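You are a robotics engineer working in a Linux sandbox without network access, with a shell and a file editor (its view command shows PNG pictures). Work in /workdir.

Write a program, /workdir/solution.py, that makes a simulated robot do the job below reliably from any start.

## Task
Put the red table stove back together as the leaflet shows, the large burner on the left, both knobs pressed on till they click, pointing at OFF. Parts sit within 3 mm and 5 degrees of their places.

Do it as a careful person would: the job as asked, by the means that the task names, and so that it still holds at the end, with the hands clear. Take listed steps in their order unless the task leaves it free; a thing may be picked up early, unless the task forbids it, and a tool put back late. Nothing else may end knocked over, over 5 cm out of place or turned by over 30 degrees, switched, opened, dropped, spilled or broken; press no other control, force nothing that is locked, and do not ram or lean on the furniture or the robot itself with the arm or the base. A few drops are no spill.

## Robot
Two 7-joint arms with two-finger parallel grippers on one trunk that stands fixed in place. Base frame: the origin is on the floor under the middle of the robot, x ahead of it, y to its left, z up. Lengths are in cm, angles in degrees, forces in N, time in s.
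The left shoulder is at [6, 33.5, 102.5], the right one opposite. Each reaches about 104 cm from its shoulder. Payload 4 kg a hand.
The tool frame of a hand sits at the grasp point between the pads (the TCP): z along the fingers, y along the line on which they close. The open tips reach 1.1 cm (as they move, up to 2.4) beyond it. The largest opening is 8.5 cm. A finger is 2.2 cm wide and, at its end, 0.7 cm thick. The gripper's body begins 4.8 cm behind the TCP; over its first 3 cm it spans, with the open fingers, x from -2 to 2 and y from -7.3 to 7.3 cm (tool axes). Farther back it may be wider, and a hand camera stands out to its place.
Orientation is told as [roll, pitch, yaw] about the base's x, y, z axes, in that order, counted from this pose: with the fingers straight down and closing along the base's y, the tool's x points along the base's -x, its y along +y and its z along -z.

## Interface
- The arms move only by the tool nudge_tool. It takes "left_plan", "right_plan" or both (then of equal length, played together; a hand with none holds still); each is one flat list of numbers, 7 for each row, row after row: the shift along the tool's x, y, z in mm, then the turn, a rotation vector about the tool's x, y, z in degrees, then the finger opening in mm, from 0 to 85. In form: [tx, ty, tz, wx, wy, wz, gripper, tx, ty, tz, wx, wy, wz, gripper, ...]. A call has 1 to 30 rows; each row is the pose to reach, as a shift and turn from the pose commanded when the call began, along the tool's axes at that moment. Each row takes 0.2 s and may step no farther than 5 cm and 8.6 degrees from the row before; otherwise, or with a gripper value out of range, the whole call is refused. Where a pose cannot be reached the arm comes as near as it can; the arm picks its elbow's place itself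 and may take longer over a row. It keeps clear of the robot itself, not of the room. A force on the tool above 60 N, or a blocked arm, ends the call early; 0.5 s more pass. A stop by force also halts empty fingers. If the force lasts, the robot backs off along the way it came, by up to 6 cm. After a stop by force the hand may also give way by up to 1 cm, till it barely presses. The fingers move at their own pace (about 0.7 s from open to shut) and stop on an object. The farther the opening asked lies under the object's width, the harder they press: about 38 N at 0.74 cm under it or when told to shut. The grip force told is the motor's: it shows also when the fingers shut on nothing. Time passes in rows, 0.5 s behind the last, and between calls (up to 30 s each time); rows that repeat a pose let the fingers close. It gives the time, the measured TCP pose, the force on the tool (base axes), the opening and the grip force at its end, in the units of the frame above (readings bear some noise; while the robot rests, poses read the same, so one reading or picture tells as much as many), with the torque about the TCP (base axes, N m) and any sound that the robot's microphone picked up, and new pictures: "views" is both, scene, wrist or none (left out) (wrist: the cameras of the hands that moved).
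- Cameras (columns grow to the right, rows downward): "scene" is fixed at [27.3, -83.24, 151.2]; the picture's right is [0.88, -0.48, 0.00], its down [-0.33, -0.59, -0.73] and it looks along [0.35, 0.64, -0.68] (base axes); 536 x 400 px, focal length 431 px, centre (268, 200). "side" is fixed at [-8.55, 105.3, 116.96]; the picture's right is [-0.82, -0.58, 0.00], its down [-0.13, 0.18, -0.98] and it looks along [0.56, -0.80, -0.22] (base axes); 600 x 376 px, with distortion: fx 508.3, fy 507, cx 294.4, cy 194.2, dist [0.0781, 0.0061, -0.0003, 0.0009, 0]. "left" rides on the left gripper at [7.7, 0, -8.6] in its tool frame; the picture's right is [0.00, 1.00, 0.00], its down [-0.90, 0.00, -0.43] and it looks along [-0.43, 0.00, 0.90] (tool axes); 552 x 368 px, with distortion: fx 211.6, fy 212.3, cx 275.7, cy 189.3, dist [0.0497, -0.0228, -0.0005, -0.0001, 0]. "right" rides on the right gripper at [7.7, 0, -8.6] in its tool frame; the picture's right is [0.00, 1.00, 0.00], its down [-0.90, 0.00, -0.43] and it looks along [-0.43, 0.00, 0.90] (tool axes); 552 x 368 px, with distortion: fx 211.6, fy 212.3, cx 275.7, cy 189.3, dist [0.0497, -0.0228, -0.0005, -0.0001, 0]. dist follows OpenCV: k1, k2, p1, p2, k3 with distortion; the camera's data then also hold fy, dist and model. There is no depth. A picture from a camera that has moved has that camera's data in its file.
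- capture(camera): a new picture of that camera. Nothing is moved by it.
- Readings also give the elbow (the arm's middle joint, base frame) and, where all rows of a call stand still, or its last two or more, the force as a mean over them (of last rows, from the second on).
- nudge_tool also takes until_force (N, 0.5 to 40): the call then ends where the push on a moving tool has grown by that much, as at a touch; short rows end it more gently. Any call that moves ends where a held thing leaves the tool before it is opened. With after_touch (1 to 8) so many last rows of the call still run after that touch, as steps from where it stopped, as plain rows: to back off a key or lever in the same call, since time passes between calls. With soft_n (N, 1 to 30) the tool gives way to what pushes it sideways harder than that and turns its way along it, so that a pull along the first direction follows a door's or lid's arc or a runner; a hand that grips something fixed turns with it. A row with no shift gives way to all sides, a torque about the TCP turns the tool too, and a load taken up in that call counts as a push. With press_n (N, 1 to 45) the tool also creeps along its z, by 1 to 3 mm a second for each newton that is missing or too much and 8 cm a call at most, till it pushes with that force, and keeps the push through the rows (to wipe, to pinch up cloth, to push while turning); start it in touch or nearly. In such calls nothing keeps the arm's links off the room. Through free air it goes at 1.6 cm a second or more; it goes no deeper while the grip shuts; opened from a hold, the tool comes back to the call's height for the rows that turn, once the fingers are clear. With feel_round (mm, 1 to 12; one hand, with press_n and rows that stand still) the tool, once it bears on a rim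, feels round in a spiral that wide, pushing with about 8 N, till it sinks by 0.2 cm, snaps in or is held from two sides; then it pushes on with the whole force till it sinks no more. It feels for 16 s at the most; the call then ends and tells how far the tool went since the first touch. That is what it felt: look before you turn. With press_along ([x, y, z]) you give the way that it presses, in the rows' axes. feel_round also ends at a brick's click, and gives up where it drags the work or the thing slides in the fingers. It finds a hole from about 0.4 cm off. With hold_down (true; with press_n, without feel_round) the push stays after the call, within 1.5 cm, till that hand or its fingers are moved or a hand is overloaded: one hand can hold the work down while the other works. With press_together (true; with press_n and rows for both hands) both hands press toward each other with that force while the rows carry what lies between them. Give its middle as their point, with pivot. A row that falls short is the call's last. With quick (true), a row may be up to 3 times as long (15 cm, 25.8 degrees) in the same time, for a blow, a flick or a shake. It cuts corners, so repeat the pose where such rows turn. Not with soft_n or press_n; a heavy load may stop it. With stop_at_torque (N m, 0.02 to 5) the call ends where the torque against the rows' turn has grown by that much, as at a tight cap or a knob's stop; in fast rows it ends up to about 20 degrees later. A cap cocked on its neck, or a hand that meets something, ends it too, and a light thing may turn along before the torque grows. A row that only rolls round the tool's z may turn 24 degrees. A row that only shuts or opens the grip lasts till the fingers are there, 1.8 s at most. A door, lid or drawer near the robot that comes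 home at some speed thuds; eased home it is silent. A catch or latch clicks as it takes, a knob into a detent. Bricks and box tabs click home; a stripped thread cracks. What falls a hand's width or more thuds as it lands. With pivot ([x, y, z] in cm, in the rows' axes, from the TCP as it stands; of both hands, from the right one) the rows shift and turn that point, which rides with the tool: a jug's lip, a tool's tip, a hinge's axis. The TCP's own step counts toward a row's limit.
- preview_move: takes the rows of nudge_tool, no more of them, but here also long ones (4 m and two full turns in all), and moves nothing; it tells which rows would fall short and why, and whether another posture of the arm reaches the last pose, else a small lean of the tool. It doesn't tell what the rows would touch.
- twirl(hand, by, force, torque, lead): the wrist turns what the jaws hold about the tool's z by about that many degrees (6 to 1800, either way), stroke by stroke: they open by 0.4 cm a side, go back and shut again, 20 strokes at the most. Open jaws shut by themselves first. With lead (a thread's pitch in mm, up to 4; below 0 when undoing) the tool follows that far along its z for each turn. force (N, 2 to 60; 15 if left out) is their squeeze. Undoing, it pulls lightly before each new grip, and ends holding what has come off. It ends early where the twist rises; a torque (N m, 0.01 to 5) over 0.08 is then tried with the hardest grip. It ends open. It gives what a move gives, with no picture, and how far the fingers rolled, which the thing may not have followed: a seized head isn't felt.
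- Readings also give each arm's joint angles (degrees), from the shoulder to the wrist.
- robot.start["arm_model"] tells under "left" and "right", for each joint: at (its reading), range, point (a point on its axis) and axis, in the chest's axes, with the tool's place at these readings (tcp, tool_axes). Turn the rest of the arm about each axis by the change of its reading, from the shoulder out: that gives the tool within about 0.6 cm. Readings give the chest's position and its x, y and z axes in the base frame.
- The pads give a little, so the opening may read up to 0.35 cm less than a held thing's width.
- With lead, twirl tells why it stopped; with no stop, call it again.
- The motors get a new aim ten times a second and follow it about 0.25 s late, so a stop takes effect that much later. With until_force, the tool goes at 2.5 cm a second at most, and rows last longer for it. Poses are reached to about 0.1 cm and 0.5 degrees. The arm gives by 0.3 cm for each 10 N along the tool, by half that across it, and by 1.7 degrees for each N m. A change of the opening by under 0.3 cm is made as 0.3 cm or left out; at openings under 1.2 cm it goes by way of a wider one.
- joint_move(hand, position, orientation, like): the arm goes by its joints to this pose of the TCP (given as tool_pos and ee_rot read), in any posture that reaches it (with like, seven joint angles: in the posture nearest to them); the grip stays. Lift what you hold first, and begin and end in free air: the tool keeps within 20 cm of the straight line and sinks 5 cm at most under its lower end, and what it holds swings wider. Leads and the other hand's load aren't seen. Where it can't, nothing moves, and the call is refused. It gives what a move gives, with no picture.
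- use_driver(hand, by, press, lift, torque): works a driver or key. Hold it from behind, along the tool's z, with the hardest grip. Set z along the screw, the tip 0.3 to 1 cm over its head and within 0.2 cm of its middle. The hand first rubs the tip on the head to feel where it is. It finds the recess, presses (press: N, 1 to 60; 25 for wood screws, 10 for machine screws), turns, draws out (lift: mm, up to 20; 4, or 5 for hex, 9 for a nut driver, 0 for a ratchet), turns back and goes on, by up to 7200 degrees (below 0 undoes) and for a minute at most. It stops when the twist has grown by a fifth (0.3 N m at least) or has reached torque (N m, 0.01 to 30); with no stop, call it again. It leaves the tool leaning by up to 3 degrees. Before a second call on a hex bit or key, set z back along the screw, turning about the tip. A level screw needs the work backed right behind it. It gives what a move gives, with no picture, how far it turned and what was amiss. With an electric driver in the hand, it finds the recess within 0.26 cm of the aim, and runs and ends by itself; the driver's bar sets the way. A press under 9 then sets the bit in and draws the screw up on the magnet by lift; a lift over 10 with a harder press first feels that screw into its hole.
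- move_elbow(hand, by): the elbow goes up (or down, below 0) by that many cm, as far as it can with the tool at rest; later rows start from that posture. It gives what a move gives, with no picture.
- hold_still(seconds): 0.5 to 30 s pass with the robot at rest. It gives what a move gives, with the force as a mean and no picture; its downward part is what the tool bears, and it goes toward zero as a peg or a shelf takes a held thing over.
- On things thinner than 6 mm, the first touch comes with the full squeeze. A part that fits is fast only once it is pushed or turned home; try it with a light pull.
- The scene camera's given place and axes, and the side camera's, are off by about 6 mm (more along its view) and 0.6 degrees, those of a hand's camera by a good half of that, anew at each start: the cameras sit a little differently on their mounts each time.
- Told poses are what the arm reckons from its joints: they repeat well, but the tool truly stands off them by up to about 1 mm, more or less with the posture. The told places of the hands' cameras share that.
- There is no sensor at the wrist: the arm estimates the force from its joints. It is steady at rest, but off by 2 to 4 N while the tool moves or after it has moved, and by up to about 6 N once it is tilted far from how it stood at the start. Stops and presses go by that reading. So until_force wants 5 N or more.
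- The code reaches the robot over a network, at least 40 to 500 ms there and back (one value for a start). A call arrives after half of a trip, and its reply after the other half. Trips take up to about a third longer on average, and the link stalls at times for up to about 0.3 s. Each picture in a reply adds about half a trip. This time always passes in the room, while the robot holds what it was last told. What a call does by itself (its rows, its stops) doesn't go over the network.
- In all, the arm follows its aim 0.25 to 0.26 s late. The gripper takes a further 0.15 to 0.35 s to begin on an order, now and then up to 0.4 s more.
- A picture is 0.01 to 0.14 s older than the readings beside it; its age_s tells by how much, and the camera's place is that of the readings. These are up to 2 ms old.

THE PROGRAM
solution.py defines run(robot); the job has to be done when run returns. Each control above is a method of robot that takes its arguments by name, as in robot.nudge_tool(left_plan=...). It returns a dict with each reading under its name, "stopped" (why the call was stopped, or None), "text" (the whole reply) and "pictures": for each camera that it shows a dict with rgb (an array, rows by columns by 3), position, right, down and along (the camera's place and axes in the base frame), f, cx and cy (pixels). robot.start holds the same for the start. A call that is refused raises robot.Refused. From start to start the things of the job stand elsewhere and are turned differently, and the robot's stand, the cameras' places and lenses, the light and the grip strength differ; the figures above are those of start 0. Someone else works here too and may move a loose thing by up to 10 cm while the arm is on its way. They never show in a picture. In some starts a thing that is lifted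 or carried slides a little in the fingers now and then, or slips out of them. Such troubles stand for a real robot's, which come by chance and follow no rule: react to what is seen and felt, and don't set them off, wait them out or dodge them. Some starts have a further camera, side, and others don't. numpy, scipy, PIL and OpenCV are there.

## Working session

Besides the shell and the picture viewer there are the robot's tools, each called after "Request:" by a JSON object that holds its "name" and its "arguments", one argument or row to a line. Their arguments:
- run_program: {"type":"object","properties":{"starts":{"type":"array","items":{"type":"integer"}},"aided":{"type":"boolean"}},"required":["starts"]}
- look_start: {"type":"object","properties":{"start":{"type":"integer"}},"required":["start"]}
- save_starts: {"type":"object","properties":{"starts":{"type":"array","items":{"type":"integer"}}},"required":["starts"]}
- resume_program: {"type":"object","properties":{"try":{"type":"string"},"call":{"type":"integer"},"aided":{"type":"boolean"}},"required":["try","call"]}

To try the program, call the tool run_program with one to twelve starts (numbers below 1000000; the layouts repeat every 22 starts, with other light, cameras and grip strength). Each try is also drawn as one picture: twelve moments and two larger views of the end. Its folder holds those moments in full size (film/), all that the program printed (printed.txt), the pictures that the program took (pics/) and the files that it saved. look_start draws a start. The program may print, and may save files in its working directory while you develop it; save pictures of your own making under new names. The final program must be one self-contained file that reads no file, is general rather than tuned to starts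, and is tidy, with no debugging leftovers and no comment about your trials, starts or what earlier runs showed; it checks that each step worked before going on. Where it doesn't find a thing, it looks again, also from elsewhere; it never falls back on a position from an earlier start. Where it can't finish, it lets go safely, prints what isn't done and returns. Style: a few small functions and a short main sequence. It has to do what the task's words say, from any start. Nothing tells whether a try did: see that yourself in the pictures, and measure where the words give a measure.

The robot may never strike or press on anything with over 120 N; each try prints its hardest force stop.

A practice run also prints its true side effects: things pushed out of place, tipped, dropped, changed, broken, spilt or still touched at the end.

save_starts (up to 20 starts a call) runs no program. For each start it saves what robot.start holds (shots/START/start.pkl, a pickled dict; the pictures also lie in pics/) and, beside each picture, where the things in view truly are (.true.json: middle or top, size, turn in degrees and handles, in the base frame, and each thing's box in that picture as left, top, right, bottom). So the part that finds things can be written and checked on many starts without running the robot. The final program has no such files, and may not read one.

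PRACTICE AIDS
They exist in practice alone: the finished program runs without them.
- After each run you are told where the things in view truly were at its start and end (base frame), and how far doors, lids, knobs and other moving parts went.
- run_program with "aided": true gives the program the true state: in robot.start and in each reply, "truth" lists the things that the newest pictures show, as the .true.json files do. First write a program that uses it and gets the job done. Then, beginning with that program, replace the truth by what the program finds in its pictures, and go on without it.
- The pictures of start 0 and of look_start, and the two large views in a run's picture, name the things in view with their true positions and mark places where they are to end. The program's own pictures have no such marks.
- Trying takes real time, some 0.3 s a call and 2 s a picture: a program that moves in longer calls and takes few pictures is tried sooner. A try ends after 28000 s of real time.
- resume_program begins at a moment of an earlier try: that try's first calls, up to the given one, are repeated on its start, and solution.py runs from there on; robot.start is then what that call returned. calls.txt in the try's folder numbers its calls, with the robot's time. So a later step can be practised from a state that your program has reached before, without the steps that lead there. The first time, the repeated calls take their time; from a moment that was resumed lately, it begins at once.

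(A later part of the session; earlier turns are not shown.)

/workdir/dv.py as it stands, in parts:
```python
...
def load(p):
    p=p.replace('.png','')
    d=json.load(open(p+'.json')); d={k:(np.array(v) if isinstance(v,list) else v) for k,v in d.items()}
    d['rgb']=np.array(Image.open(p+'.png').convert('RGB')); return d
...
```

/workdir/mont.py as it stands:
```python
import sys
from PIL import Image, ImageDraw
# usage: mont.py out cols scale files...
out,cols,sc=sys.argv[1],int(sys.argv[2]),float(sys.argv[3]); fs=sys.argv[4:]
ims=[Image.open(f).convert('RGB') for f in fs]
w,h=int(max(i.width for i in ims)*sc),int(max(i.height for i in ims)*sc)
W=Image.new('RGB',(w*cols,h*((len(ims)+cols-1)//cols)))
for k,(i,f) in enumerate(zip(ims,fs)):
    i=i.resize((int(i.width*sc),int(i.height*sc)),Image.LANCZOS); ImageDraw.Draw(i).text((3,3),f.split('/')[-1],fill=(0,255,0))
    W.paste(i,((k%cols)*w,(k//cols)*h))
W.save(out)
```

View /workdir/tmp/m.png

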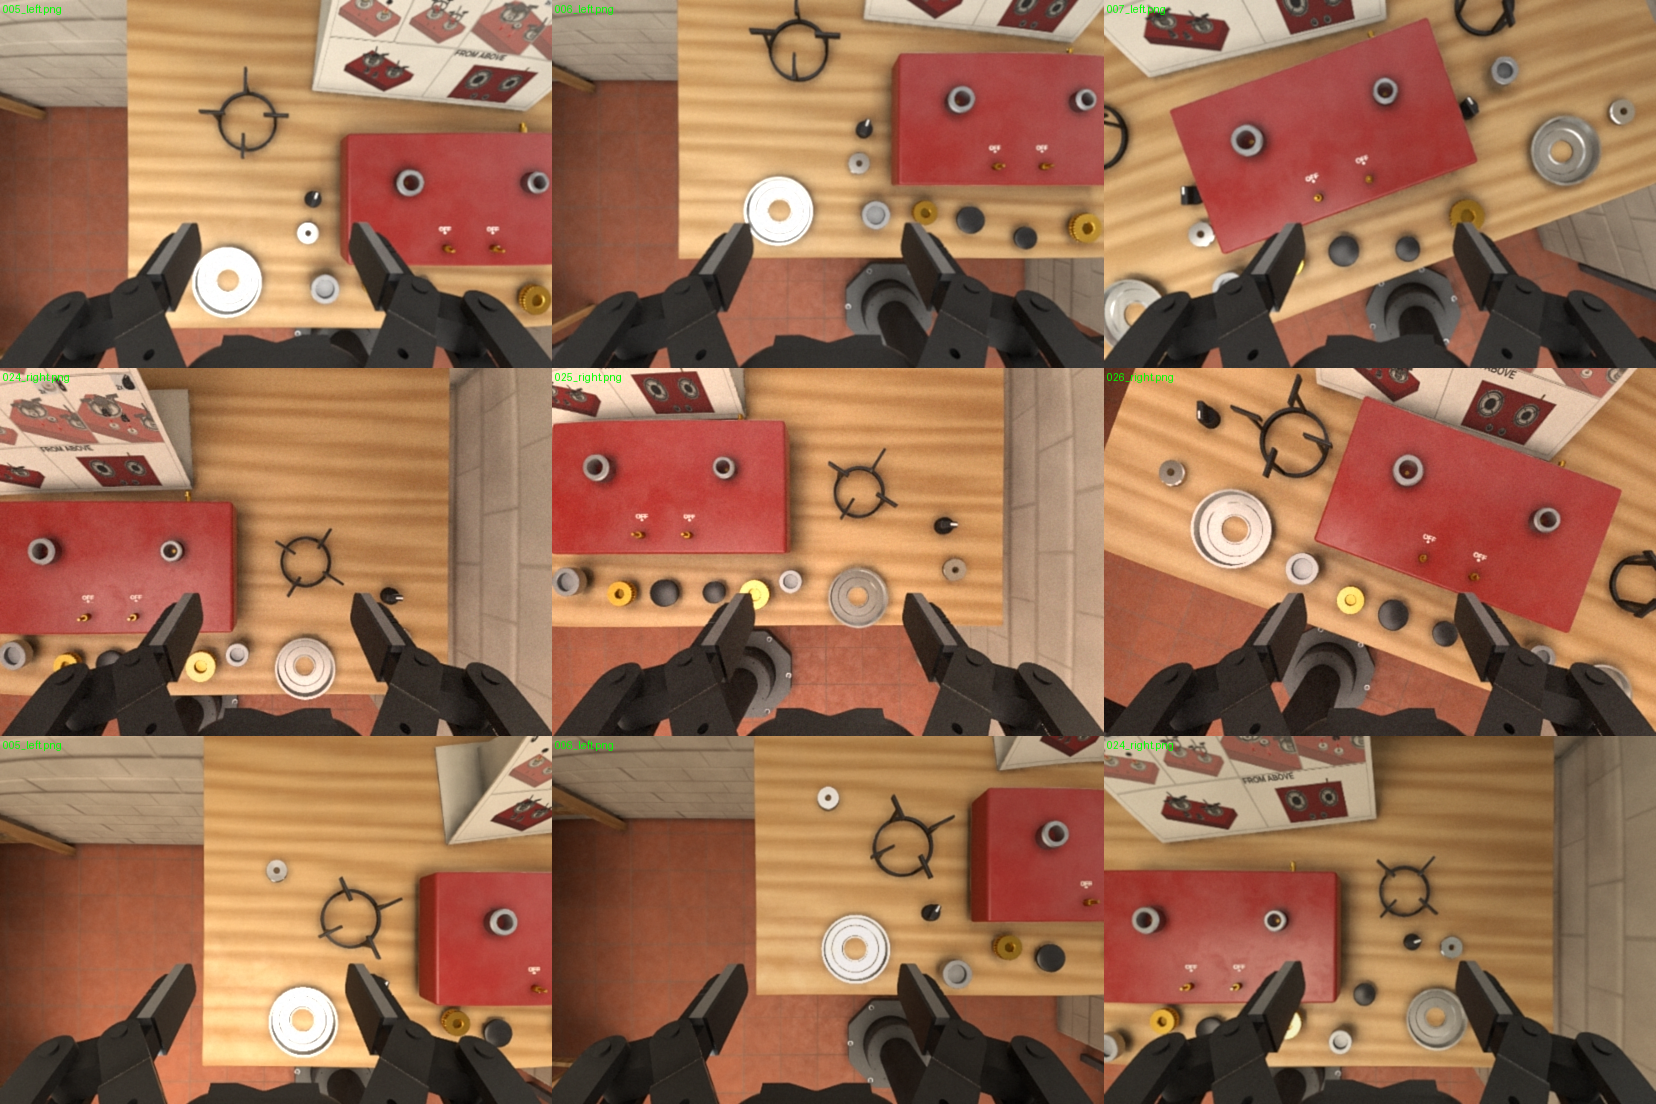

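View /workdir/tmp/m2.png

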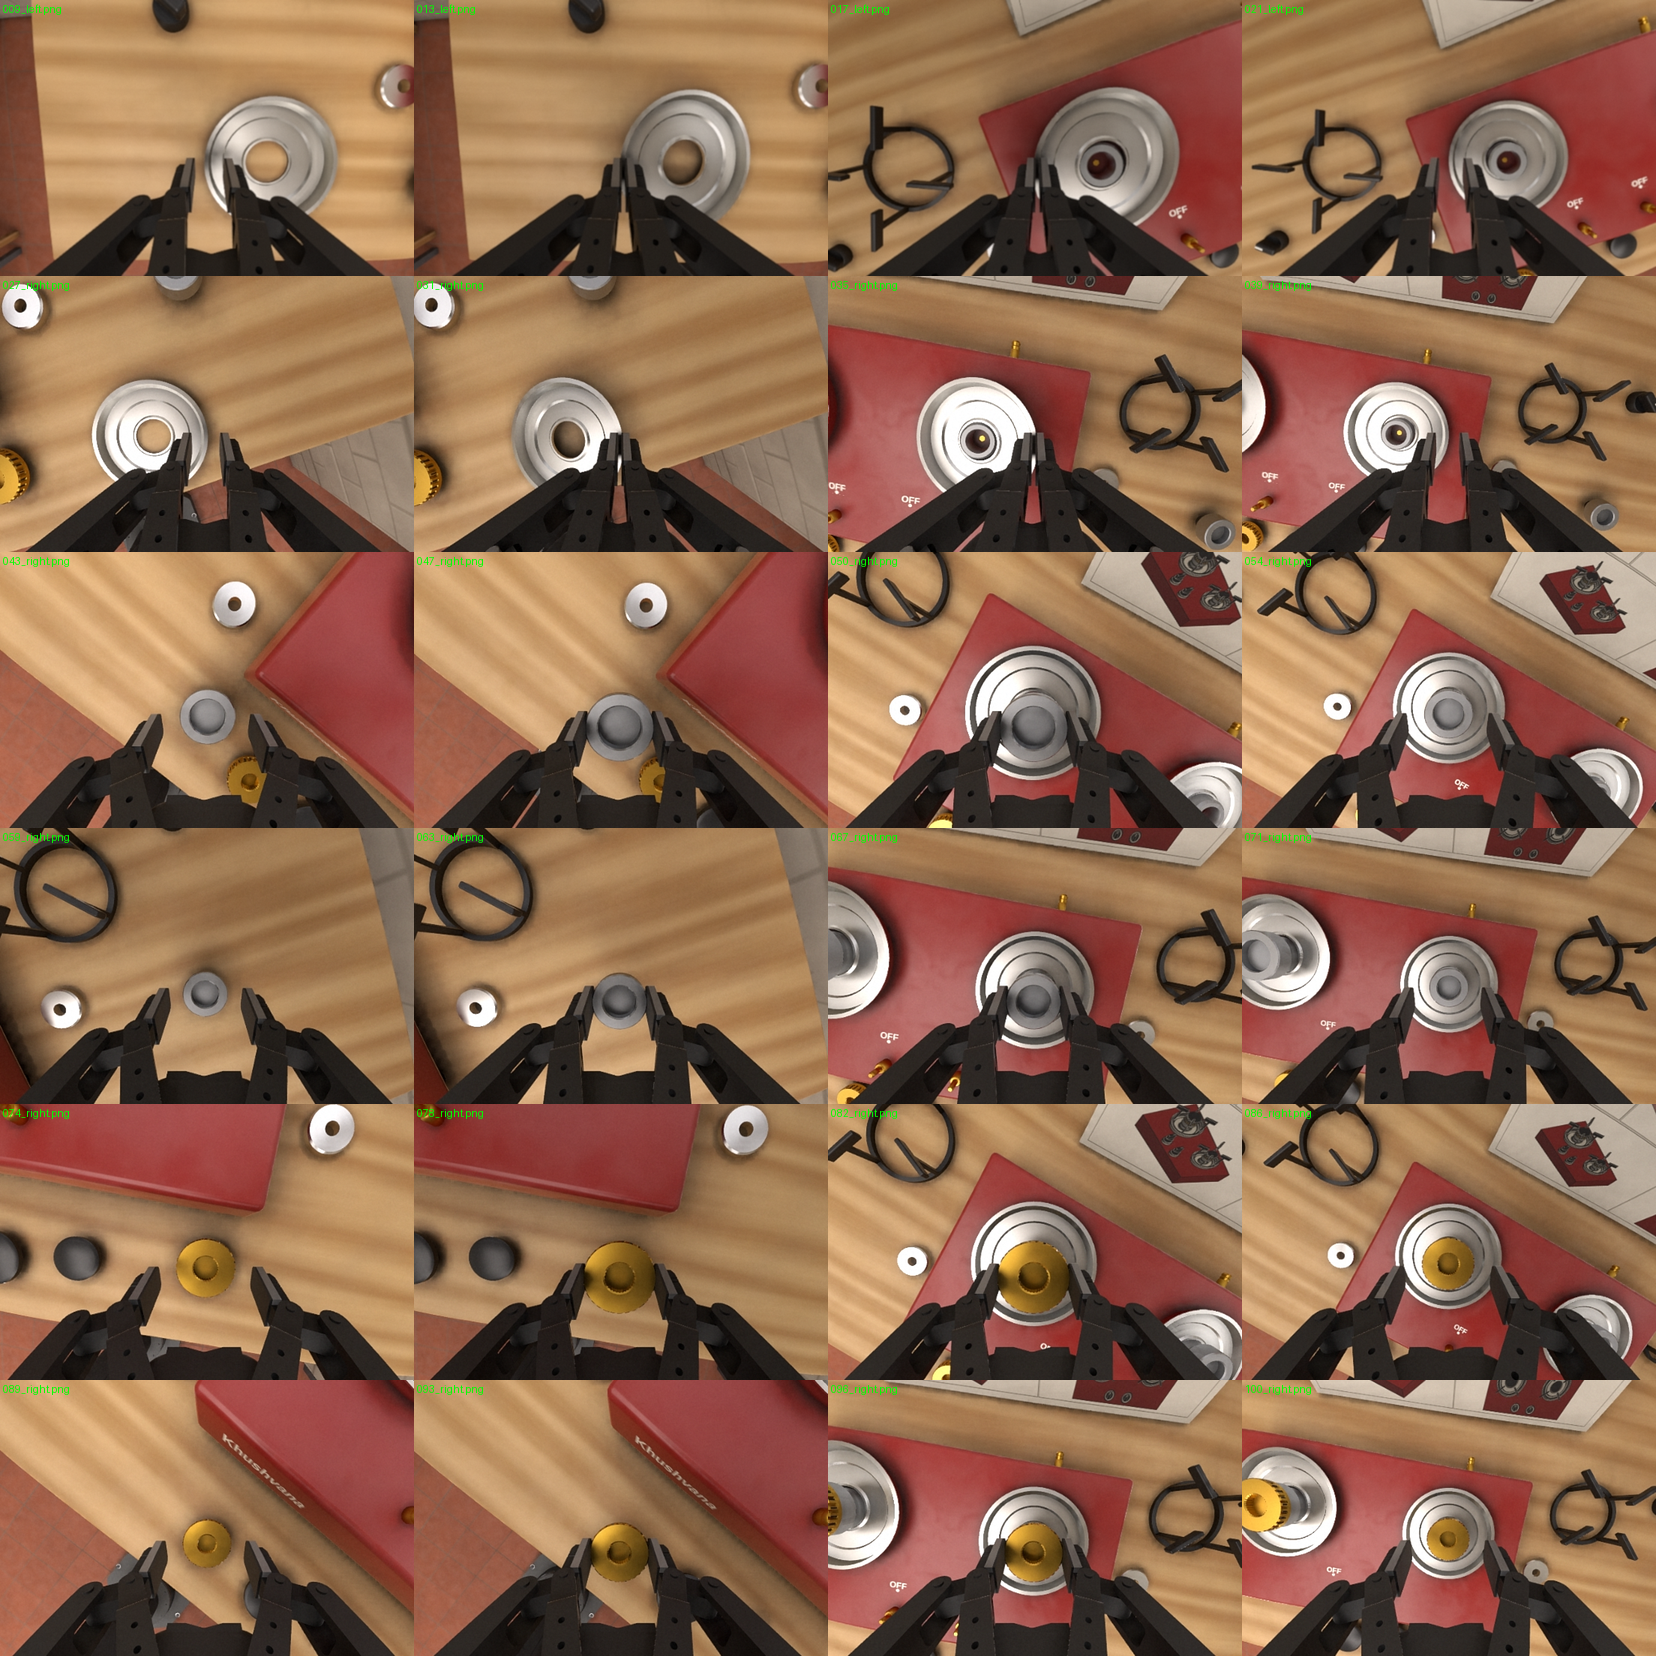

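```bash
cd /workdir && tail -14 runs/010_start2/calls.txt | cut -c1-400; python3 -c "
import pickle
s=pickle.load(open('shots/0/start.pkl','rb'))
print(s.keys()); m=s['arm_model']
for k in m['left']: print(k, m['left'][k])
print(m['right']['range'])
print({k:(v if k!='rgb' else v.shape) for k,v in s['pictures']['left'].items()})
"; cat runs/007_start1/solution.py | tail -30; ls runs/007_start1
```

```text
116 225.6 s nudge_tool
117 226.4 s nudge_tool
118 230.7 s nudge_tool
119 232.6 s nudge_tool
120 234.2 s nudge_tool
121 236.2 s nudge_tool
122 240.2 s nudge_tool
123 244.3 s nudge_tool
124 245.4 s nudge_tool
125 247.7 s nudge_tool
126 264.9 s nudge_tool
127 268.6 s nudge_tool
128 271.3 s nudge_tool
129 272.3 s nudge_tool
dict_keys(['stopped', 'text', 'time', 'left_tool_pos', 'left_ee_rot', 'left_contact_force', 'left_ft_torque', 'left_gripper_width', 'left_grip_force', 'left_joint angles', 'left_elbow', 'right_tool_pos', 'right_ee_rot', 'right_contact_force', 'right_ft_torque', 'right_gripper_width', 'right_grip_force', 'right_joint angles', 'right_elbow', 'chest position', 'chest axes', 'pictures', 'arm_model'])
at [-0.43, 18.41, -35.44, 87.53, 10.81, 77.5, 144.01]
range [[-175.0, 175.0], [-126.0, 126.0], [-175.0, 175.0], [2.0, 145.0], [-175.0, 175.0], [-117.0, 117.0], [-175.0, 175.0]]
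point [[6.0, 33.0, -12.84], [6.0, 33.54, 0.0], [12.64, 34.22, 19.96], [18.93, 33.75, 40.04], [35.06, 21.28, 35.65], [43.42, 15.19, 33.36], [43.41, 15.17, 16.61]]
axis [[0.0, 0.0, -1.0], [-0.0074, 1.0, 0.0], [0.3158, 0.0023, 0.9488], [0.5441, 0.8188, -0.1831], [0.7902, -0.5735, -0.2163], [0.5874, 0.8093, 0.0], [0.0002, -0.0001, -1.0]]
slides [False, False, False, False, False, False, False]
tcp [43.41, 15.17, 2.41]
tool_axes [[-1.0, -0.0003, -0.0002], [-0.0003, 1.0, -0.0001], [0.0002, -0.0001, -1.0]]
[[-175.0, 175.0], [-126.0, 126.0], [-175.0, 175.0], [2.0, 145.0], [-175.0, 175.0], [-117.0, 117.0], [-175.0, 175.0]]
{'position': array([ 35.7 ,  15.15, 113.56]), 'right': array([-0.001,  1.   ,  0.001]), 'down': array([9.030e-01, 4.000e-04, 4.296e-01]), 'along': array([ 0.4296,  0.0014, -0.903 ]), 'f': 211.6, 'cx': 275.7, 'cy': 189.3, 'fy': 212.3, 'dist': array([ 0.0497, -0.0228, -0.0005, -0.0001,  0.    ]), 'model': 'radial', 'age_s': 0.051, 'rgb': (368, 552, 3)}
        if views!='none': kw['views']=views
        return s.keep(s.r.nudge_tool(**{s.side+'_plan':[float(x) for r in rows for x in r]},**kw))
    def cam_at(s,c,R,**kw):
        return s.go(np.array(c)-R@np.array([7.7,0,-8.6]),R,views='wrist',hold=2,**kw)
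import json
def run(robot):
    st={'last':robot.start}
    L,Rr=Arm(robot,'left',st),Arm(robot,'right',st)
    for a,s in ((L,1),(Rr,-1)):
        r=a.jm([62,36*s,106],frame(0,25.5),like=[-15,18,-20,90,8,48,0]); print(r['time'],a.q)
    log=[]; truth={}
    def shot(a,c,R):
        r=a.cam_at(c,R)
        p=r['pictures'][a.side]
        if np.linalg.norm(p['position']-c)>0.5: print('short',c,a.q,r['text'][:200])
        log.append(dict(side=a.side,p=a.p.tolist(),R=a.R.tolist(),q=a.q,pos=p['position'].tolist()))
        tr=r['truth']
        for t in (tr['things'] if isinstance(tr,dict) else tr):
            truth[t['name']+str(t['centre'])]=t
    for a,s in ((L,1),(Rr,-1)):
        shot(a,[76,38*s-5,117],frame(0,25.5))
        shot(a,[62,38*s-5,117],frame(0,25.5))
        shot(a,[64,-5,112],frame(-20*s,25.5))
        y=[t for t in truth.values() if 'table stove' in t['name']]
        c=np.array(y[0]['centre'][:2]+[80]) if y else np.array([74,-10,80.])
        for d,h,t in (([0,0,24],-15,30),([3.5,10.5,19],-20,35),([1,-8,19],-25,42),([-7.5,4,17],0,25),([-7.5,-4,17],0,25),([-8,0,22],-70,30),([-10,4,22],30,35),([-12,0,20],-20,50),([-6,2,22],-20,15)):
            shot(a,c+np.array(d)*[1,s,1],frame(h*s,t))
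        a.go(a.p+[-5,0,12])
        a.go([60,40*s,106],frame(0,25.5))
    json.dump(dict(log=log,truth=list(truth.values())),open('log.json','w'))
calls.txt
film
film.png
log.json
pics
printed.txt
solution.py
```

```bash
cd /workdir && python3 mont.py tmp/m2.png 4 0.75 $(ls runs/008_start0/pics/*_{left,right}.png | sort | sed -n 29,56p)
```

```text
(no output)
```

View /workdir/tmp/m2.png

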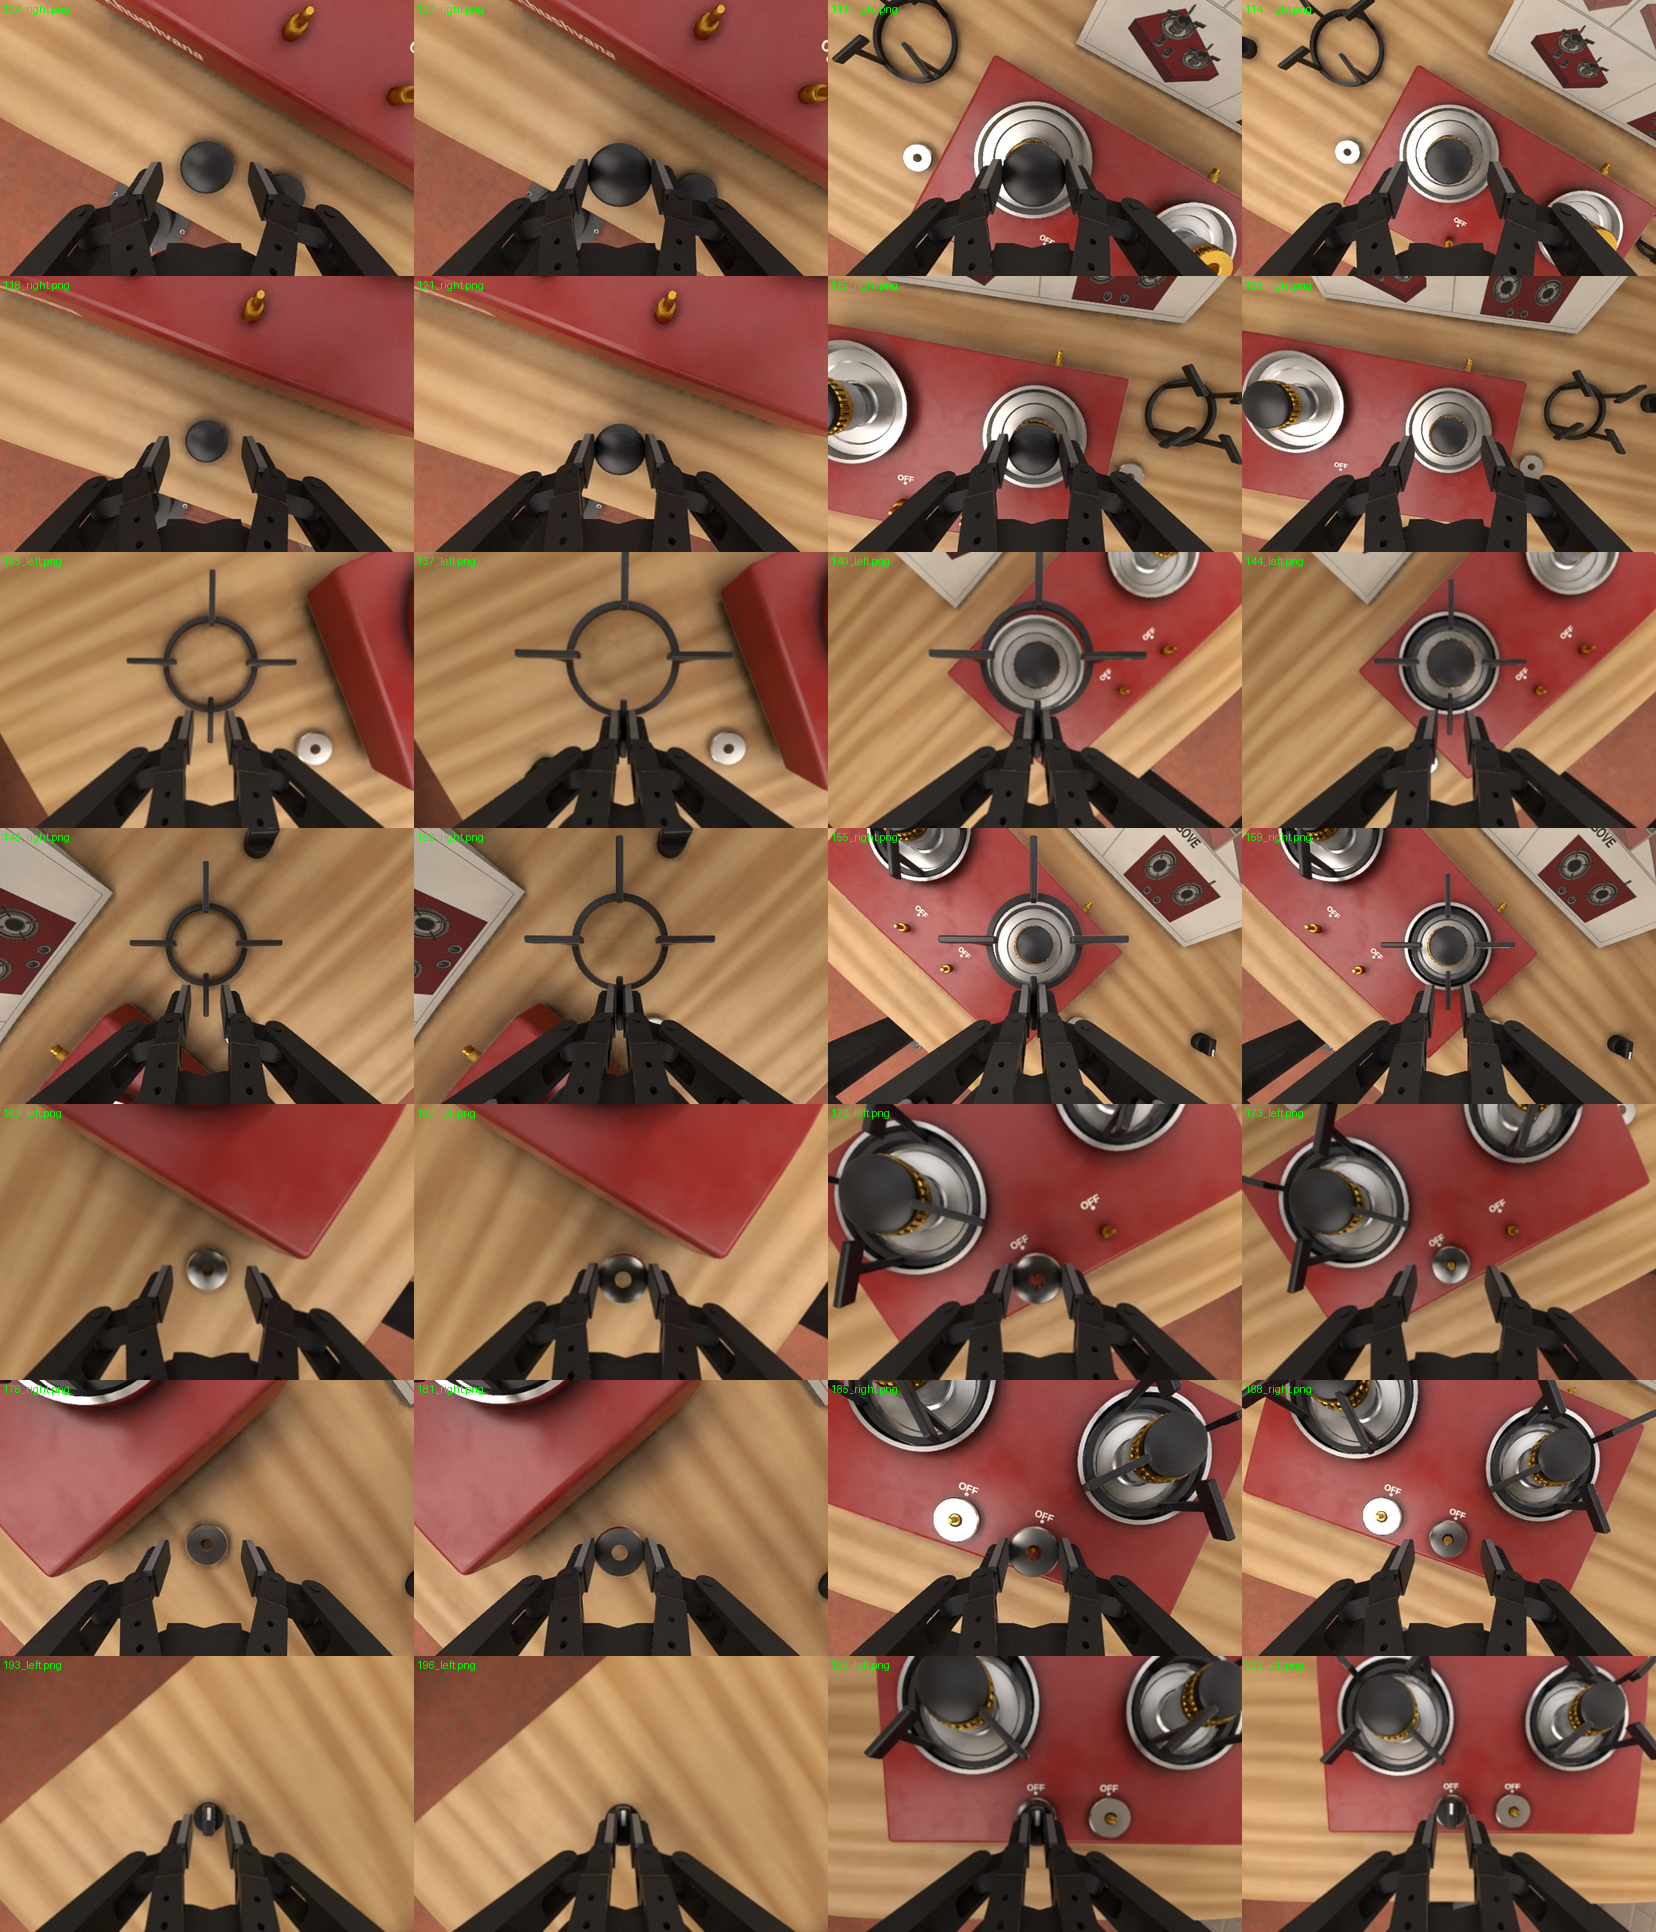

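```bash
cd /workdir && cat > solution.py <<'EOF'
import numpy as np, json
from scipy.spatial.transform import Rotation as Rot
np.set_printoptions(precision=2,suppress=True,linewidth=200)
R0=np.diag([-1.,1,-1]); UP=np.array([0,0,1.])
def frame(h,t,r=0): return Rot.from_euler('ZXY',[h,r,-t],degrees=True).as_matrix()@np.diag([1.,-1,-1])
class Arm:
    def __init__(s,robot,side,st):
        s.r=robot;s.side=side;s.st=st;s.grip=85;s.sg=1 if side=='left' else -1
    @property
    def p(s): return np.array(s.st['last'][s.side+'_tool_pos'])
    @property
    def R(s): return Rot.from_euler('xyz',s.st['last'][s.side+'_ee_rot'],degrees=True).as_matrix()@R0
    def get(s,k): return s.st['last'][s.side+'_'+k]
    def keep(s,r):
        s.st['last']=r
        tr=r.get('truth')
        if tr:
            for t in (tr['things'] if isinstance(tr,dict) else tr): s.st['truth'][t['name']+str(t['centre'])]=t
        return r
    def home(s):
        s.keep(s.r.joint_move(hand=s.side,position=[62,36*s.sg,106],orientation=[0,25.5,180],like=[-15,18,-20,90,8,48,0]))
    def go(s,p,h,t,r=0,step=4,hold=1,**kw):
        P,Q=s.p,s.R; p=np.array(p,float)
        h0,r0,t0=Rot.from_matrix(Q@np.diag([1.,-1,-1])).as_euler('ZXY',degrees=True)*[1,1,-1]
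        n=int(max(1,np.ceil(np.linalg.norm(p-P)/step),np.ceil(np.linalg.norm([h-h0,t-t0,r-r0])/7)))
        rows=[]
        for k in list(range(1,n+1))+[n]*hold:
            f=k/n
            rows.append([*(Q.T@(p-P)*10*f),*Rot.from_matrix(Q.T@frame(h0+(h-h0)*f,t0+(t-t0)*f,r0+(r-r0)*f)).as_rotvec(degrees=True),s.grip])
        rep=s.keep(s.r.nudge_tool(**{s.side+'_plan':[float(x) for r in rows for x in r]},**kw))
        if np.linalg.norm(s.p-p)>.25: print('short',s.side,p,s.p-p,s.get('joint angles'),rep['stopped'])
        return rep
    def look(s,point,dist,h,t,up=8):
        R=frame(h,t); a=np.radians(25.5-up)
        c=np.array(point)-dist*(R@[-np.sin(a),0,np.cos(a)])
        r=s.go(c-R@[7.7,0,-8.6],h,t,views='wrist')
def run(robot):
    st={'last':robot.start,'truth':{}}; arms=[Arm(robot,'left',st),Arm(robot,'right',st)]
    for a in arms: a.home()
    for a in arms: a.go([62,36*a.sg,106],0,25.5,views='wrist')
    S=np.array([t for t in st['truth'].values() if 'table stove' in t['name']][0]['centre'][:2]+[80.])
    for a in arms:
        g=a.sg
        for d,dist,h,t in (([12,40,-6],38,0,28),([-10,40,-6],38,0,15),([-17,14,-6],32,-10,15),([-17,-8,-6],30,-25,18),
                           ([-2,-7,0],20,-30,35),([-1,0,0],24,-75,25),([0,7,0],17,-10,45),([-1,3,0],19,35,20)):
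            a.look(S+np.array(d)*[1,g,1],dist,h*g,t)
        a.go([56,S[1]+46*g,104],10*g,20)
    json.dump(list(st['truth'].values()),open('truth.json','w'))
EOF
```

```text
(no output)
```

Request:
{"name": "run_program", "arguments": {
  "starts": [100,101,102,103,104,105,106,107],
  "aided": true
}}

```text
start 100: the program crashed; ended at 20 s after 4 calls; force stops 0; side effects: none; picture: runs/011_start100/film.png
truly, at the start (base frame, cm): large drip ring middle [60.1, 41.2, 74.6], turned -32.0 degrees; large burner cup middle [60.5, 16.1, 75.4], turned -96.0 degrees; large burner crown middle [63.0, -19.4, 74.8], turned -89.0 degrees; large burner cap middle [62.1, 0.4, 74.6], turned -175.0 degrees; large pan support middle [81.5, 34.3, 76.7], turned -81.0 degrees; stove knob bezel middle [66.3, 24.1, 74.4], turned 170.0 degrees; small drip ring middle [63.2, -51.7, 74.6], turned 105.0 degrees; small burner cup middle [61.0, -34.4, 75.4], turned 107.0 degrees; small burner crown middle [62.6, 8.7, 74.8], turned -174.0 degrees; small burner cap middle [59.1, -11.0, 74.6], turned -112.0 degrees; small pan support middle [79.0, -41.9, 76.7], turned -72.0 degrees; stove knob bezel middle [54.8, -20.9, 74.4], turned 119.0 degrees; black stove knob middle [59.7, 25.7, 75.2], turned -83.0 degrees; black stove knob middle [73.7, -29.7, 75.2], turned -80.0 degrees
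truly, at the end (base frame, cm): large drip ring middle [60.1, 41.2, 74.6], turned -32.0 degrees; large burner cup middle [60.5, 16.1, 75.4], turned -96.0 degrees; large burner crown middle [63.0, -19.4, 74.8], turned -89.0 degrees; large burner cap middle [62.1, 0.4, 74.6], turned -175.0 degrees; large pan support middle [81.5, 34.3, 76.7], turned -81.0 degrees; stove knob bezel middle [66.3, 24.1, 74.4], turned 170.0 degrees; small drip ring middle [63.2, -51.7, 74.6], turned 105.0 degrees; small burner cup middle [61.0, -34.4, 75.4], turned 107.0 degrees; small burner crown middle [62.6, 8.7, 74.8], turned -174.0 degrees; small burner cap middle [59.1, -11.0, 74.6], turned -112.0 degrees; small pan support middle [79.0, -41.9, 76.7], turned -72.0 degrees; stove knob bezel middle [54.8, -20.9, 74.4], turned 119.0 degrees; black stove knob middle [59.7, 25.7, 75.2], turned -83.0 degrees; black stove knob middle [73.7, -29.7, 75.2], turned -80.0 degrees
Traceback (most recent call last):
  File "solution.py", line 41, in run
    S=np.array([t for t in st['truth'].values() if 'table stove' in t['name']][0]['centre'][:2]+[80.])
               ~~~~~~~~~~~~~~~~~~~~~~~~~~~~~~~~~~~~~~~~~~~~~~~~~~~~~~~~~~~~~~~^^^
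IndexError: list index out of range

start 101: the program ran to its end; ended at 69 s after 22 calls; force stops 0; side effects: none; picture: runs/011_start101/film.png
truly, at the start (base frame, cm): large drip ring middle [54.9, 41.9, 74.6], turned -131.0 degrees; large burner cup middle [60.1, 21.1, 75.4], turned 95.0 degrees; large burner crown middle [55.3, -18.2, 74.8], turned 34.0 degrees; large burner cap middle [52.6, -0.2, 74.6], turned 19.0 degrees; large pan support middle [81.1, 23.7, 76.7], turned 174.0 degrees; stove knob bezel middle [73.5, 37.8, 74.4], turned 72.0 degrees; small drip ring middle [57.9, -50.9, 74.6], turned 93.0 degrees; small burner cup middle [66.2, -30.4, 75.4], turned 86.0 degrees; small burner crown middle [56.2, 10.4, 74.8], turned 169.0 degrees; small burner cap middle [54.6, -8.9, 74.6], turned 32.0 degrees; small pan support middle [78.6, -34.7, 76.7], turned -120.0 degrees; stove knob bezel middle [57.5, -39.5, 74.4], turned 73.0 degrees; black stove knob middle [69.9, 22.8, 75.2], turned -133.0 degrees; black stove knob middle [69.8, -48.0, 75.2], turned 146.0 degrees
truly, at the end (base frame, cm): large drip ring middle [54.9, 41.9, 74.6], turned -131.0 degrees; large burner cup middle [60.1, 21.1, 75.4], turned 95.0 degrees; large burner crown middle [55.3, -18.2, 74.8], turned 34.0 degrees; large burner cap middle [52.6, -0.2, 74.6], turned 19.0 degrees; large pan support middle [81.1, 23.7, 76.7], turned 174.0 degrees; stove knob bezel middle [73.5, 37.8, 74.4], turned 72.0 degrees; small drip ring middle [57.9, -50.9, 74.6], turned 93.0 degrees; small burner cup middle [66.2, -30.4, 75.4], turned 86.0 degrees; small burner crown middle [56.2, 10.4, 74.8], turned 169.0 degrees; small burner cap middle [54.6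, -8.9, 74.6], turned 32.0 degrees; small pan support middle [78.6, -34.7, 76.7], turned -120.0 degrees; stove knob bezel middle [57.5, -39.5, 74.4], turned 73.0 degrees; black stove knob middle [69.9, 22.8, 75.2], turned -133.0 degrees; black stove knob middle [69.8, -48.0, 75.2], turned 146.0 degrees

start 102: the program ran to its end; ended at 70 s after 22 calls; force stops 0; side effects: none; picture: runs/011_start102/film.png
truly, at the start (base frame, cm): large drip ring middle [62.7, 45.8, 74.6], turned -175.0 degrees; large burner cup middle [58.1, 24.7, 75.4], turned -10.0 degrees; large burner crown middle [56.5, -16.1, 74.8], turned 57.0 degrees; large burner cap middle [55.5, -2.7, 74.6], turned 134.0 degrees; large pan support middle [90.8, 25.9, 76.7], turned -172.0 degrees; stove knob bezel middle [62.4, 32.0, 74.4], turned -106.0 degrees; small drip ring middle [57.1, -42.5, 74.6], turned -77.0 degrees; small burner cup middle [53.5, -30.0, 75.4], turned 168.0 degrees; small burner crown middle [49.4, 19.4, 74.8], turned -124.0 degrees; small burner cap middle [57.5, 7.0, 74.6], turned -178.0 degrees; small pan support middle [77.4, -36.3, 76.7], turned -122.0 degrees; stove knob bezel middle [63.1, -31.6, 74.4], turned -91.0 degrees; black stove knob middle [72.7, 28.9, 75.2], turned 67.0 degrees; black stove knob middle [73.5, -50.0, 75.2], turned 20.0 degrees; red table stove middle [74.0, -5.0, 77.9], turned -90.0 degrees
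truly, at the end (base frame, cm): large drip ring middle [62.7, 45.8, 74.6], turned -175.0 degrees; large burner cup middle [58.1, 24.7, 75.4], turned -10.0 degrees; large burner crown middle [56.5, -16.1, 74.8], turned 57.0 degrees; large burner cap middle [55.5, -2.7, 74.6], turned 134.0 degrees; large pan support middle [90.8, 25.9, 76.7], turned -172.0 degrees; stove knob bezel middle [62.4, 32.0, 74.4], turned -106.0 degrees; small drip ring middle [57.1, -42.5, 74.6], turned -77.0 degrees; small burner cup middle [53.5, -30.0, 75.4], turned 168.0 degrees; small burner crown middle [49.4, 19.4, 74.8], turned -124.0 degrees; small burner cap middle [57.5, 7.0, 74.6], turned -178.0 degrees; small pan support middle [77.4, -36.3, 76.7], turned -122.0 degrees; stove knob bezel middle [63.1, -31.6, 74.4], turned -91.0 degrees; black stove knob middle [72.7, 28.9, 75.2], turned 67.0 degrees; black stove knob middle [73.5, -50.0, 75.2], turned 20.0 degrees
short left [ 56.  41. 104.] [ 0.12 -0.07  0.24] [12.4, 14.8, 27.3, 94.8, -9.5, 52.3, 7.4] None

start 103: the program ran to its end; ended at 61 s after 22 calls; force stops 0; side effects: none; picture: runs/011_start103/film.png
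truly, at the start (base frame, cm): large drip ring middle [61.4, 41.6, 74.6], turned -109.0 degrees; large burner cup middle [56.3, 26.2, 75.4], turned 149.0 degrees; large burner crown middle [52.4, -20.7, 74.8], turned -92.0 degrees; large burner cap middle [53.5, 0.4, 74.6], turned -89.0 degrees; large pan support middle [81.1, 28.2, 76.7], turned 36.0 degrees; stove knob bezel middle [64.7, 22.2, 74.4], turned 89.0 degrees; small drip ring middle [70.1, -42.8, 74.6], turned 93.0 degrees; small burner cup middle [56.6, -35.0, 75.4], turned -91.0 degrees; small burner crown middle [57.6, 10.6, 74.8], turned 139.0 degrees; small burner cap middle [58.2, -7.1, 74.6], turned -169.0 degrees; small pan support middle [88.3, -33.9, 76.7], turned 68.0 degrees; stove knob bezel middle [65.2, -31.2, 74.4], turned -65.0 degrees; black stove knob middle [73.7, 44.3, 75.2], turned -31.0 degrees; black stove knob middle [61.7, -57.5, 75.2], turned 5.0 degrees; red table stove middle [74.0, -5.0, 77.9], turned -90.0 degrees
truly, at the end (base frame, cm): large drip ring middle [61.4, 41.6, 74.6], turned -109.0 degrees; large burner cup middle [56.3, 26.2, 75.4], turned 149.0 degrees; large burner crown middle [52.4, -20.7, 74.8], turned -92.0 degrees; large burner cap middle [53.5, 0.4, 74.6], turned -89.0 degrees; large pan support middle [81.1, 28.2, 76.7], turned 36.0 degrees; stove knob bezel middle [64.7, 22.2, 74.4], turned 89.0 degrees; small drip ring middle [70.1, -42.8, 74.6], turned 93.0 degrees; small burner cup middle [56.6, -35.0, 75.4], turned -91.0 degrees; small burner crown middle [57.6, 10.6, 74.8], turned 139.0 degrees; small burner cap middle [58.2, -7.1, 74.6], turned -169.0 degrees; small pan support middle [88.3, -33.9, 76.7], turned 68.0 degrees; stove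 knob bezel middle [65.2, -31.2, 74.4], turned -65.0 degrees; black stove knob middle [73.7, 44.3, 75.2], turned -31.0 degrees; black stove knob middle [61.7, -57.5, 75.2], turned 5.0 degrees

start 104: the program ran to its end; ended at 67 s after 22 calls; force stops 0; side effects: none; picture: runs/011_start104/film.png
truly, at the start (base frame, cm): large drip ring middle [62.9, 41.0, 74.6], turned 20.0 degrees; large burner cup middle [56.3, 25.0, 75.4], turned -34.0 degrees; large burner crown middle [54.6, -11.1, 74.8], turned -122.0 degrees; large burner cap middle [53.5, 6.6, 74.6], turned -90.0 degrees; large pan support middle [82.0, 44.2, 76.7], turned -127.0 degrees; stove knob bezel middle [79.1, 30.1, 74.4], turned 164.0 degrees; small drip ring middle [60.1, -36.6, 74.6], turned -28.0 degrees; small burner cup middle [51.6, -22.2, 75.4], turned -90.0 degrees; small burner crown middle [53.2, 16.6, 74.8], turned 160.0 degrees; small burner cap middle [58.6, -0.9, 74.6], turned -88.0 degrees; small pan support middle [81.5, -29.0, 76.7], turned 61.0 degrees; stove knob bezel middle [65.9, -21.0, 74.4], turned -141.0 degrees; black stove knob middle [67.0, 57.9, 75.2], turned -17.0 degrees; black stove knob middle [72.6, -48.6, 75.2], turned -40.0 degrees; red table stove middle [74.0, 5.0, 77.9], turned -90.0 degrees
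truly, at the end (base frame, cm): large drip ring middle [62.9, 41.0, 74.6], turned 20.0 degrees; large burner cup middle [56.3, 25.0, 75.4], turned -34.0 degrees; large burner crown middle [54.6, -11.1, 74.8], turned -122.0 degrees; large burner cap middle [53.5, 6.6, 74.6], turned -90.0 degrees; large pan support middle [82.0, 44.2, 76.7], turned -127.0 degrees; stove knob bezel middle [79.1, 30.1, 74.4], turned 164.0 degrees; small drip ring middle [60.1, -36.6, 74.6], turned -28.0 degrees; small burner cup middle [51.6, -22.2, 75.4], turned -90.0 degrees; small burner crown middle [53.2, 16.6, 74.8], turned 160.0 degrees; small burner cap middle [58.6, -0.9, 74.6], turned -88.0 degrees; small pan support middle [81.5, -29.0, 76.7], turned 61.0 degrees; stove knob bezel middle [65.9, -21.0, 74.4], turned -141.0 degrees; black stove knob middle [67.0, 57.9, 75.2], turned -17.0 degrees; black stove knob middle [72.6, -48.6, 75.2], turned -40.0 degrees

start 105: the program ran to its end; ended at 68 s after 22 calls; force stops 0; side effects: none; picture: runs/011_start105/film.png
truly, at the start (base frame, cm): large drip ring middle [61.0, 38.8, 74.6], turned -155.0 degrees; large burner cup middle [54.7, 22.5, 75.4], turned -29.0 degrees; large burner crown middle [53.9, -17.5, 74.8], turned -91.0 degrees; large burner cap middle [58.0, 2.8, 74.6], turned 86.0 degrees; large pan support middle [90.8, 27.3, 76.7], turned -114.0 degrees; stove knob bezel middle [70.4, 20.1, 74.4], turned -92.0 degrees; small drip ring middle [60.6, -42.9, 74.6], turned -92.0 degrees; small burner cup middle [58.1, -55.9, 75.4], turned 83.0 degrees; small burner crown middle [55.7, 11.9, 74.8], turned -124.0 degrees; small burner cap middle [52.3, -8.4, 74.6], turned -96.0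 degrees; small pan support middle [77.4, -44.5, 76.7], turned 167.0 degrees; stove knob bezel middle [72.4, -32.5, 74.4], turned 151.0 degrees; black stove knob middle [77.4, 28.0, 75.2], turned -167.0 degrees; black stove knob middle [56.9, -28.5, 75.2], turned 98.0 degrees; red table stove middle [74.0, -5.0, 77.9], turned -90.0 degrees
truly, at the end (base frame, cm): large drip ring middle [61.0, 38.8, 74.6], turned -155.0 degrees; large burner cup middle [54.7, 22.5, 75.4], turned -29.0 degrees; large burner crown middle [53.9, -17.5, 74.8], turned -91.0 degrees; large burner cap middle [58.0, 2.8, 74.6], turned 86.0 degrees; large pan support middle [90.8, 27.3, 76.7], turned -114.0 degrees; stove knob bezel middle [70.4, 20.1, 74.4], turned -92.0 degrees; small drip ring middle [60.6, -42.9, 74.6], turned -92.0 degrees; small burner cup middle [58.1, -55.9, 75.4], turned 83.0 degrees; small burner crown middle [55.7, 11.9, 74.8], turned -124.0 degrees; small burner cap middle [52.3, -8.4, 74.6], turned -96.0 degrees; small pan support middle [77.4, -44.5, 76.7], turned 167.0 degrees; stove knob bezel middle [72.4, -32.5, 74.4], turned 151.0 degrees; black stove knob middle [77.4, 28.0, 75.2], turned -167.0 degrees; black stove knob middle [56.9, -28.5, 75.2], turned 98.0 degrees

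start 106: the program ran to its end; ended at 64 s after 22 calls; force stops 0; side effects: none; picture: runs/011_start106/film.png
truly, at the start (base frame, cm): large drip ring middle [64.6, 27.7, 74.6], turned -14.0 degrees; large burner cup middle [55.0, 7.4, 75.4], turned 95.0 degrees; large burner crown middle [57.7, -31.7, 74.8], turned -179.0 degrees; large burner cap middle [54.3, -9.6, 74.6], turned 99.0 degrees; large pan support middle [81.0, 23.2, 76.7], turned -8.0 degrees; stove knob bezel middle [62.2, 10.6, 74.4], turned 164.0 degrees; small drip ring middle [58.4, -58.5, 74.6], turned -170.0 degrees; small burner cup middle [58.6, -40.4, 75.4], turned -133.0 degrees; small burner crown middle [56.6, -0.9, 74.8], turned -89.0 degrees; small burner cap middle [54.5, -17.2, 74.6], turned 28.0 degrees; small pan support middle [75.3, -46.7, 76.7], turned -14.0 degrees; stove knob bezel middle [86.6, -59.7, 74.4], turned -127.0 degrees; black stove knob middle [77.3, 36.4, 75.2], turned 2.0 degrees; black stove knob middle [97.5, -41.7, 75.2], turned -137.0 degrees; red table stove middle [74.0, -15.0, 77.9], turned -90.0 degrees
truly, at the end (base frame, cm): large drip ring middle [64.6, 27.7, 74.6], turned -14.0 degrees; large burner cup middle [55.0, 7.4, 75.4], turned 95.0 degrees; large burner crown middle [57.7, -31.7, 74.8], turned -179.0 degrees; large burner cap middle [54.3, -9.6, 74.6], turned 99.0 degrees; large pan support middle [81.0, 23.2, 76.7], turned -8.0 degrees; stove knob bezel middle [62.2, 10.6, 74.4], turned 164.0 degrees; small drip ring middle [58.4, -58.5, 74.6], turned -170.0 degrees; small burner cup middle [58.6, -40.4, 75.4], turned -133.0 degrees; small burner crown middle [56.6, -0.9, 74.8], turned -89.0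 degrees; small burner cap middle [54.5, -17.2, 74.6], turned 28.0 degrees; small pan support middle [75.3, -46.7, 76.7], turned -14.0 degrees; stove knob bezel middle [86.6, -59.7, 74.4], turned -127.0 degrees; black stove knob middle [77.3, 36.4, 75.2], turned 2.0 degrees; black stove knob middle [97.5, -41.7, 75.2], turned -137.0 degrees
short left [ 68.8  -14.94  88.27] [-0.48  1.75 -1.03] [46.6, 78.5, 42.2, 2.5, -18.4, 90.7, -69.1] None

start 107: the program ran to its end; ended at 72 s after 22 calls; force stops 0; side effects: none; picture: runs/011_start107/film.png
truly, at the start (base frame, cm): large drip ring middle [63.9, 35.4, 74.6], turned 123.0 degrees; large burner cup middle [70.0, 19.2, 75.4], turned 139.0 degrees; large burner crown middle [57.5, -18.2, 74.8], turned -12.0 degrees; large burner cap middle [55.6, -9.7, 74.6], turned 96.0 degrees; large pan support middle [83.1, 19.7, 76.7], turned -162.0 degrees; stove knob bezel middle [82.4, 33.1, 74.4], turned 152.0 degrees; small drip ring middle [63.6, -57.7, 74.6], turned 97.0 degrees; small burner cup middle [53.2, -40.2, 75.4], turned -21.0 degrees; small burner crown middle [57.2, 7.3, 74.8], turned -82.0 degrees; small burner cap middle [55.3, -28.6, 74.6], turned -177.0 degrees; small pan support middle [81.4, -45.2, 76.7], turned -48.0 degrees; stove knob bezel middle [66.0, -39.9, 74.4], turned 128.0 degrees; black stove knob middle [58.0, 16.1, 75.2], turned 122.0 degrees; black stove knob middle [65.7, -47.2, 75.2], turned 80.0 degrees; red table stove middle [74.0, -10.0, 77.9], turned -90.0 degrees
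truly, at the end (base frame, cm): large drip ring middle [63.9, 35.4, 74.6], turned 123.0 degrees; large burner cup middle [70.0, 19.2, 75.4], turned 139.0 degrees; large burner crown middle [57.5, -18.2, 74.8], turned -12.0 degrees; large burner cap middle [55.6, -9.7, 74.6], turned 96.0 degrees; large pan support middle [83.1, 19.7, 76.7], turned -162.0 degrees; stove knob bezel middle [82.4, 33.1, 74.4], turned 152.0 degrees; small drip ring middle [63.6, -57.7, 74.6], turned 97.0 degrees; small burner cup middle [53.2, -40.2, 75.4], turned -21.0 degrees; small burner crown middle [57.2, 7.3, 74.8], turned -82.0 degrees; small burner cap middle [55.3, -28.6, 74.6], turned -177.0 degrees; small pan support middle [81.4, -45.2, 76.7], turned -48.0 degrees; stove knob bezel middle [66.0, -39.9, 74.4], turned 128.0 degrees; black stove knob middle [58.0, 16.1, 75.2], turned 122.0 degrees; black stove knob middle [65.7, -47.2, 75.2], turned 80.0 degrees
short left [68.8  -9.94 88.27] [-0.07  0.48 -0.4 ] [42.9, 77.4, 29.1, 2.6, -8.3, 94.2, -72.0] None
```

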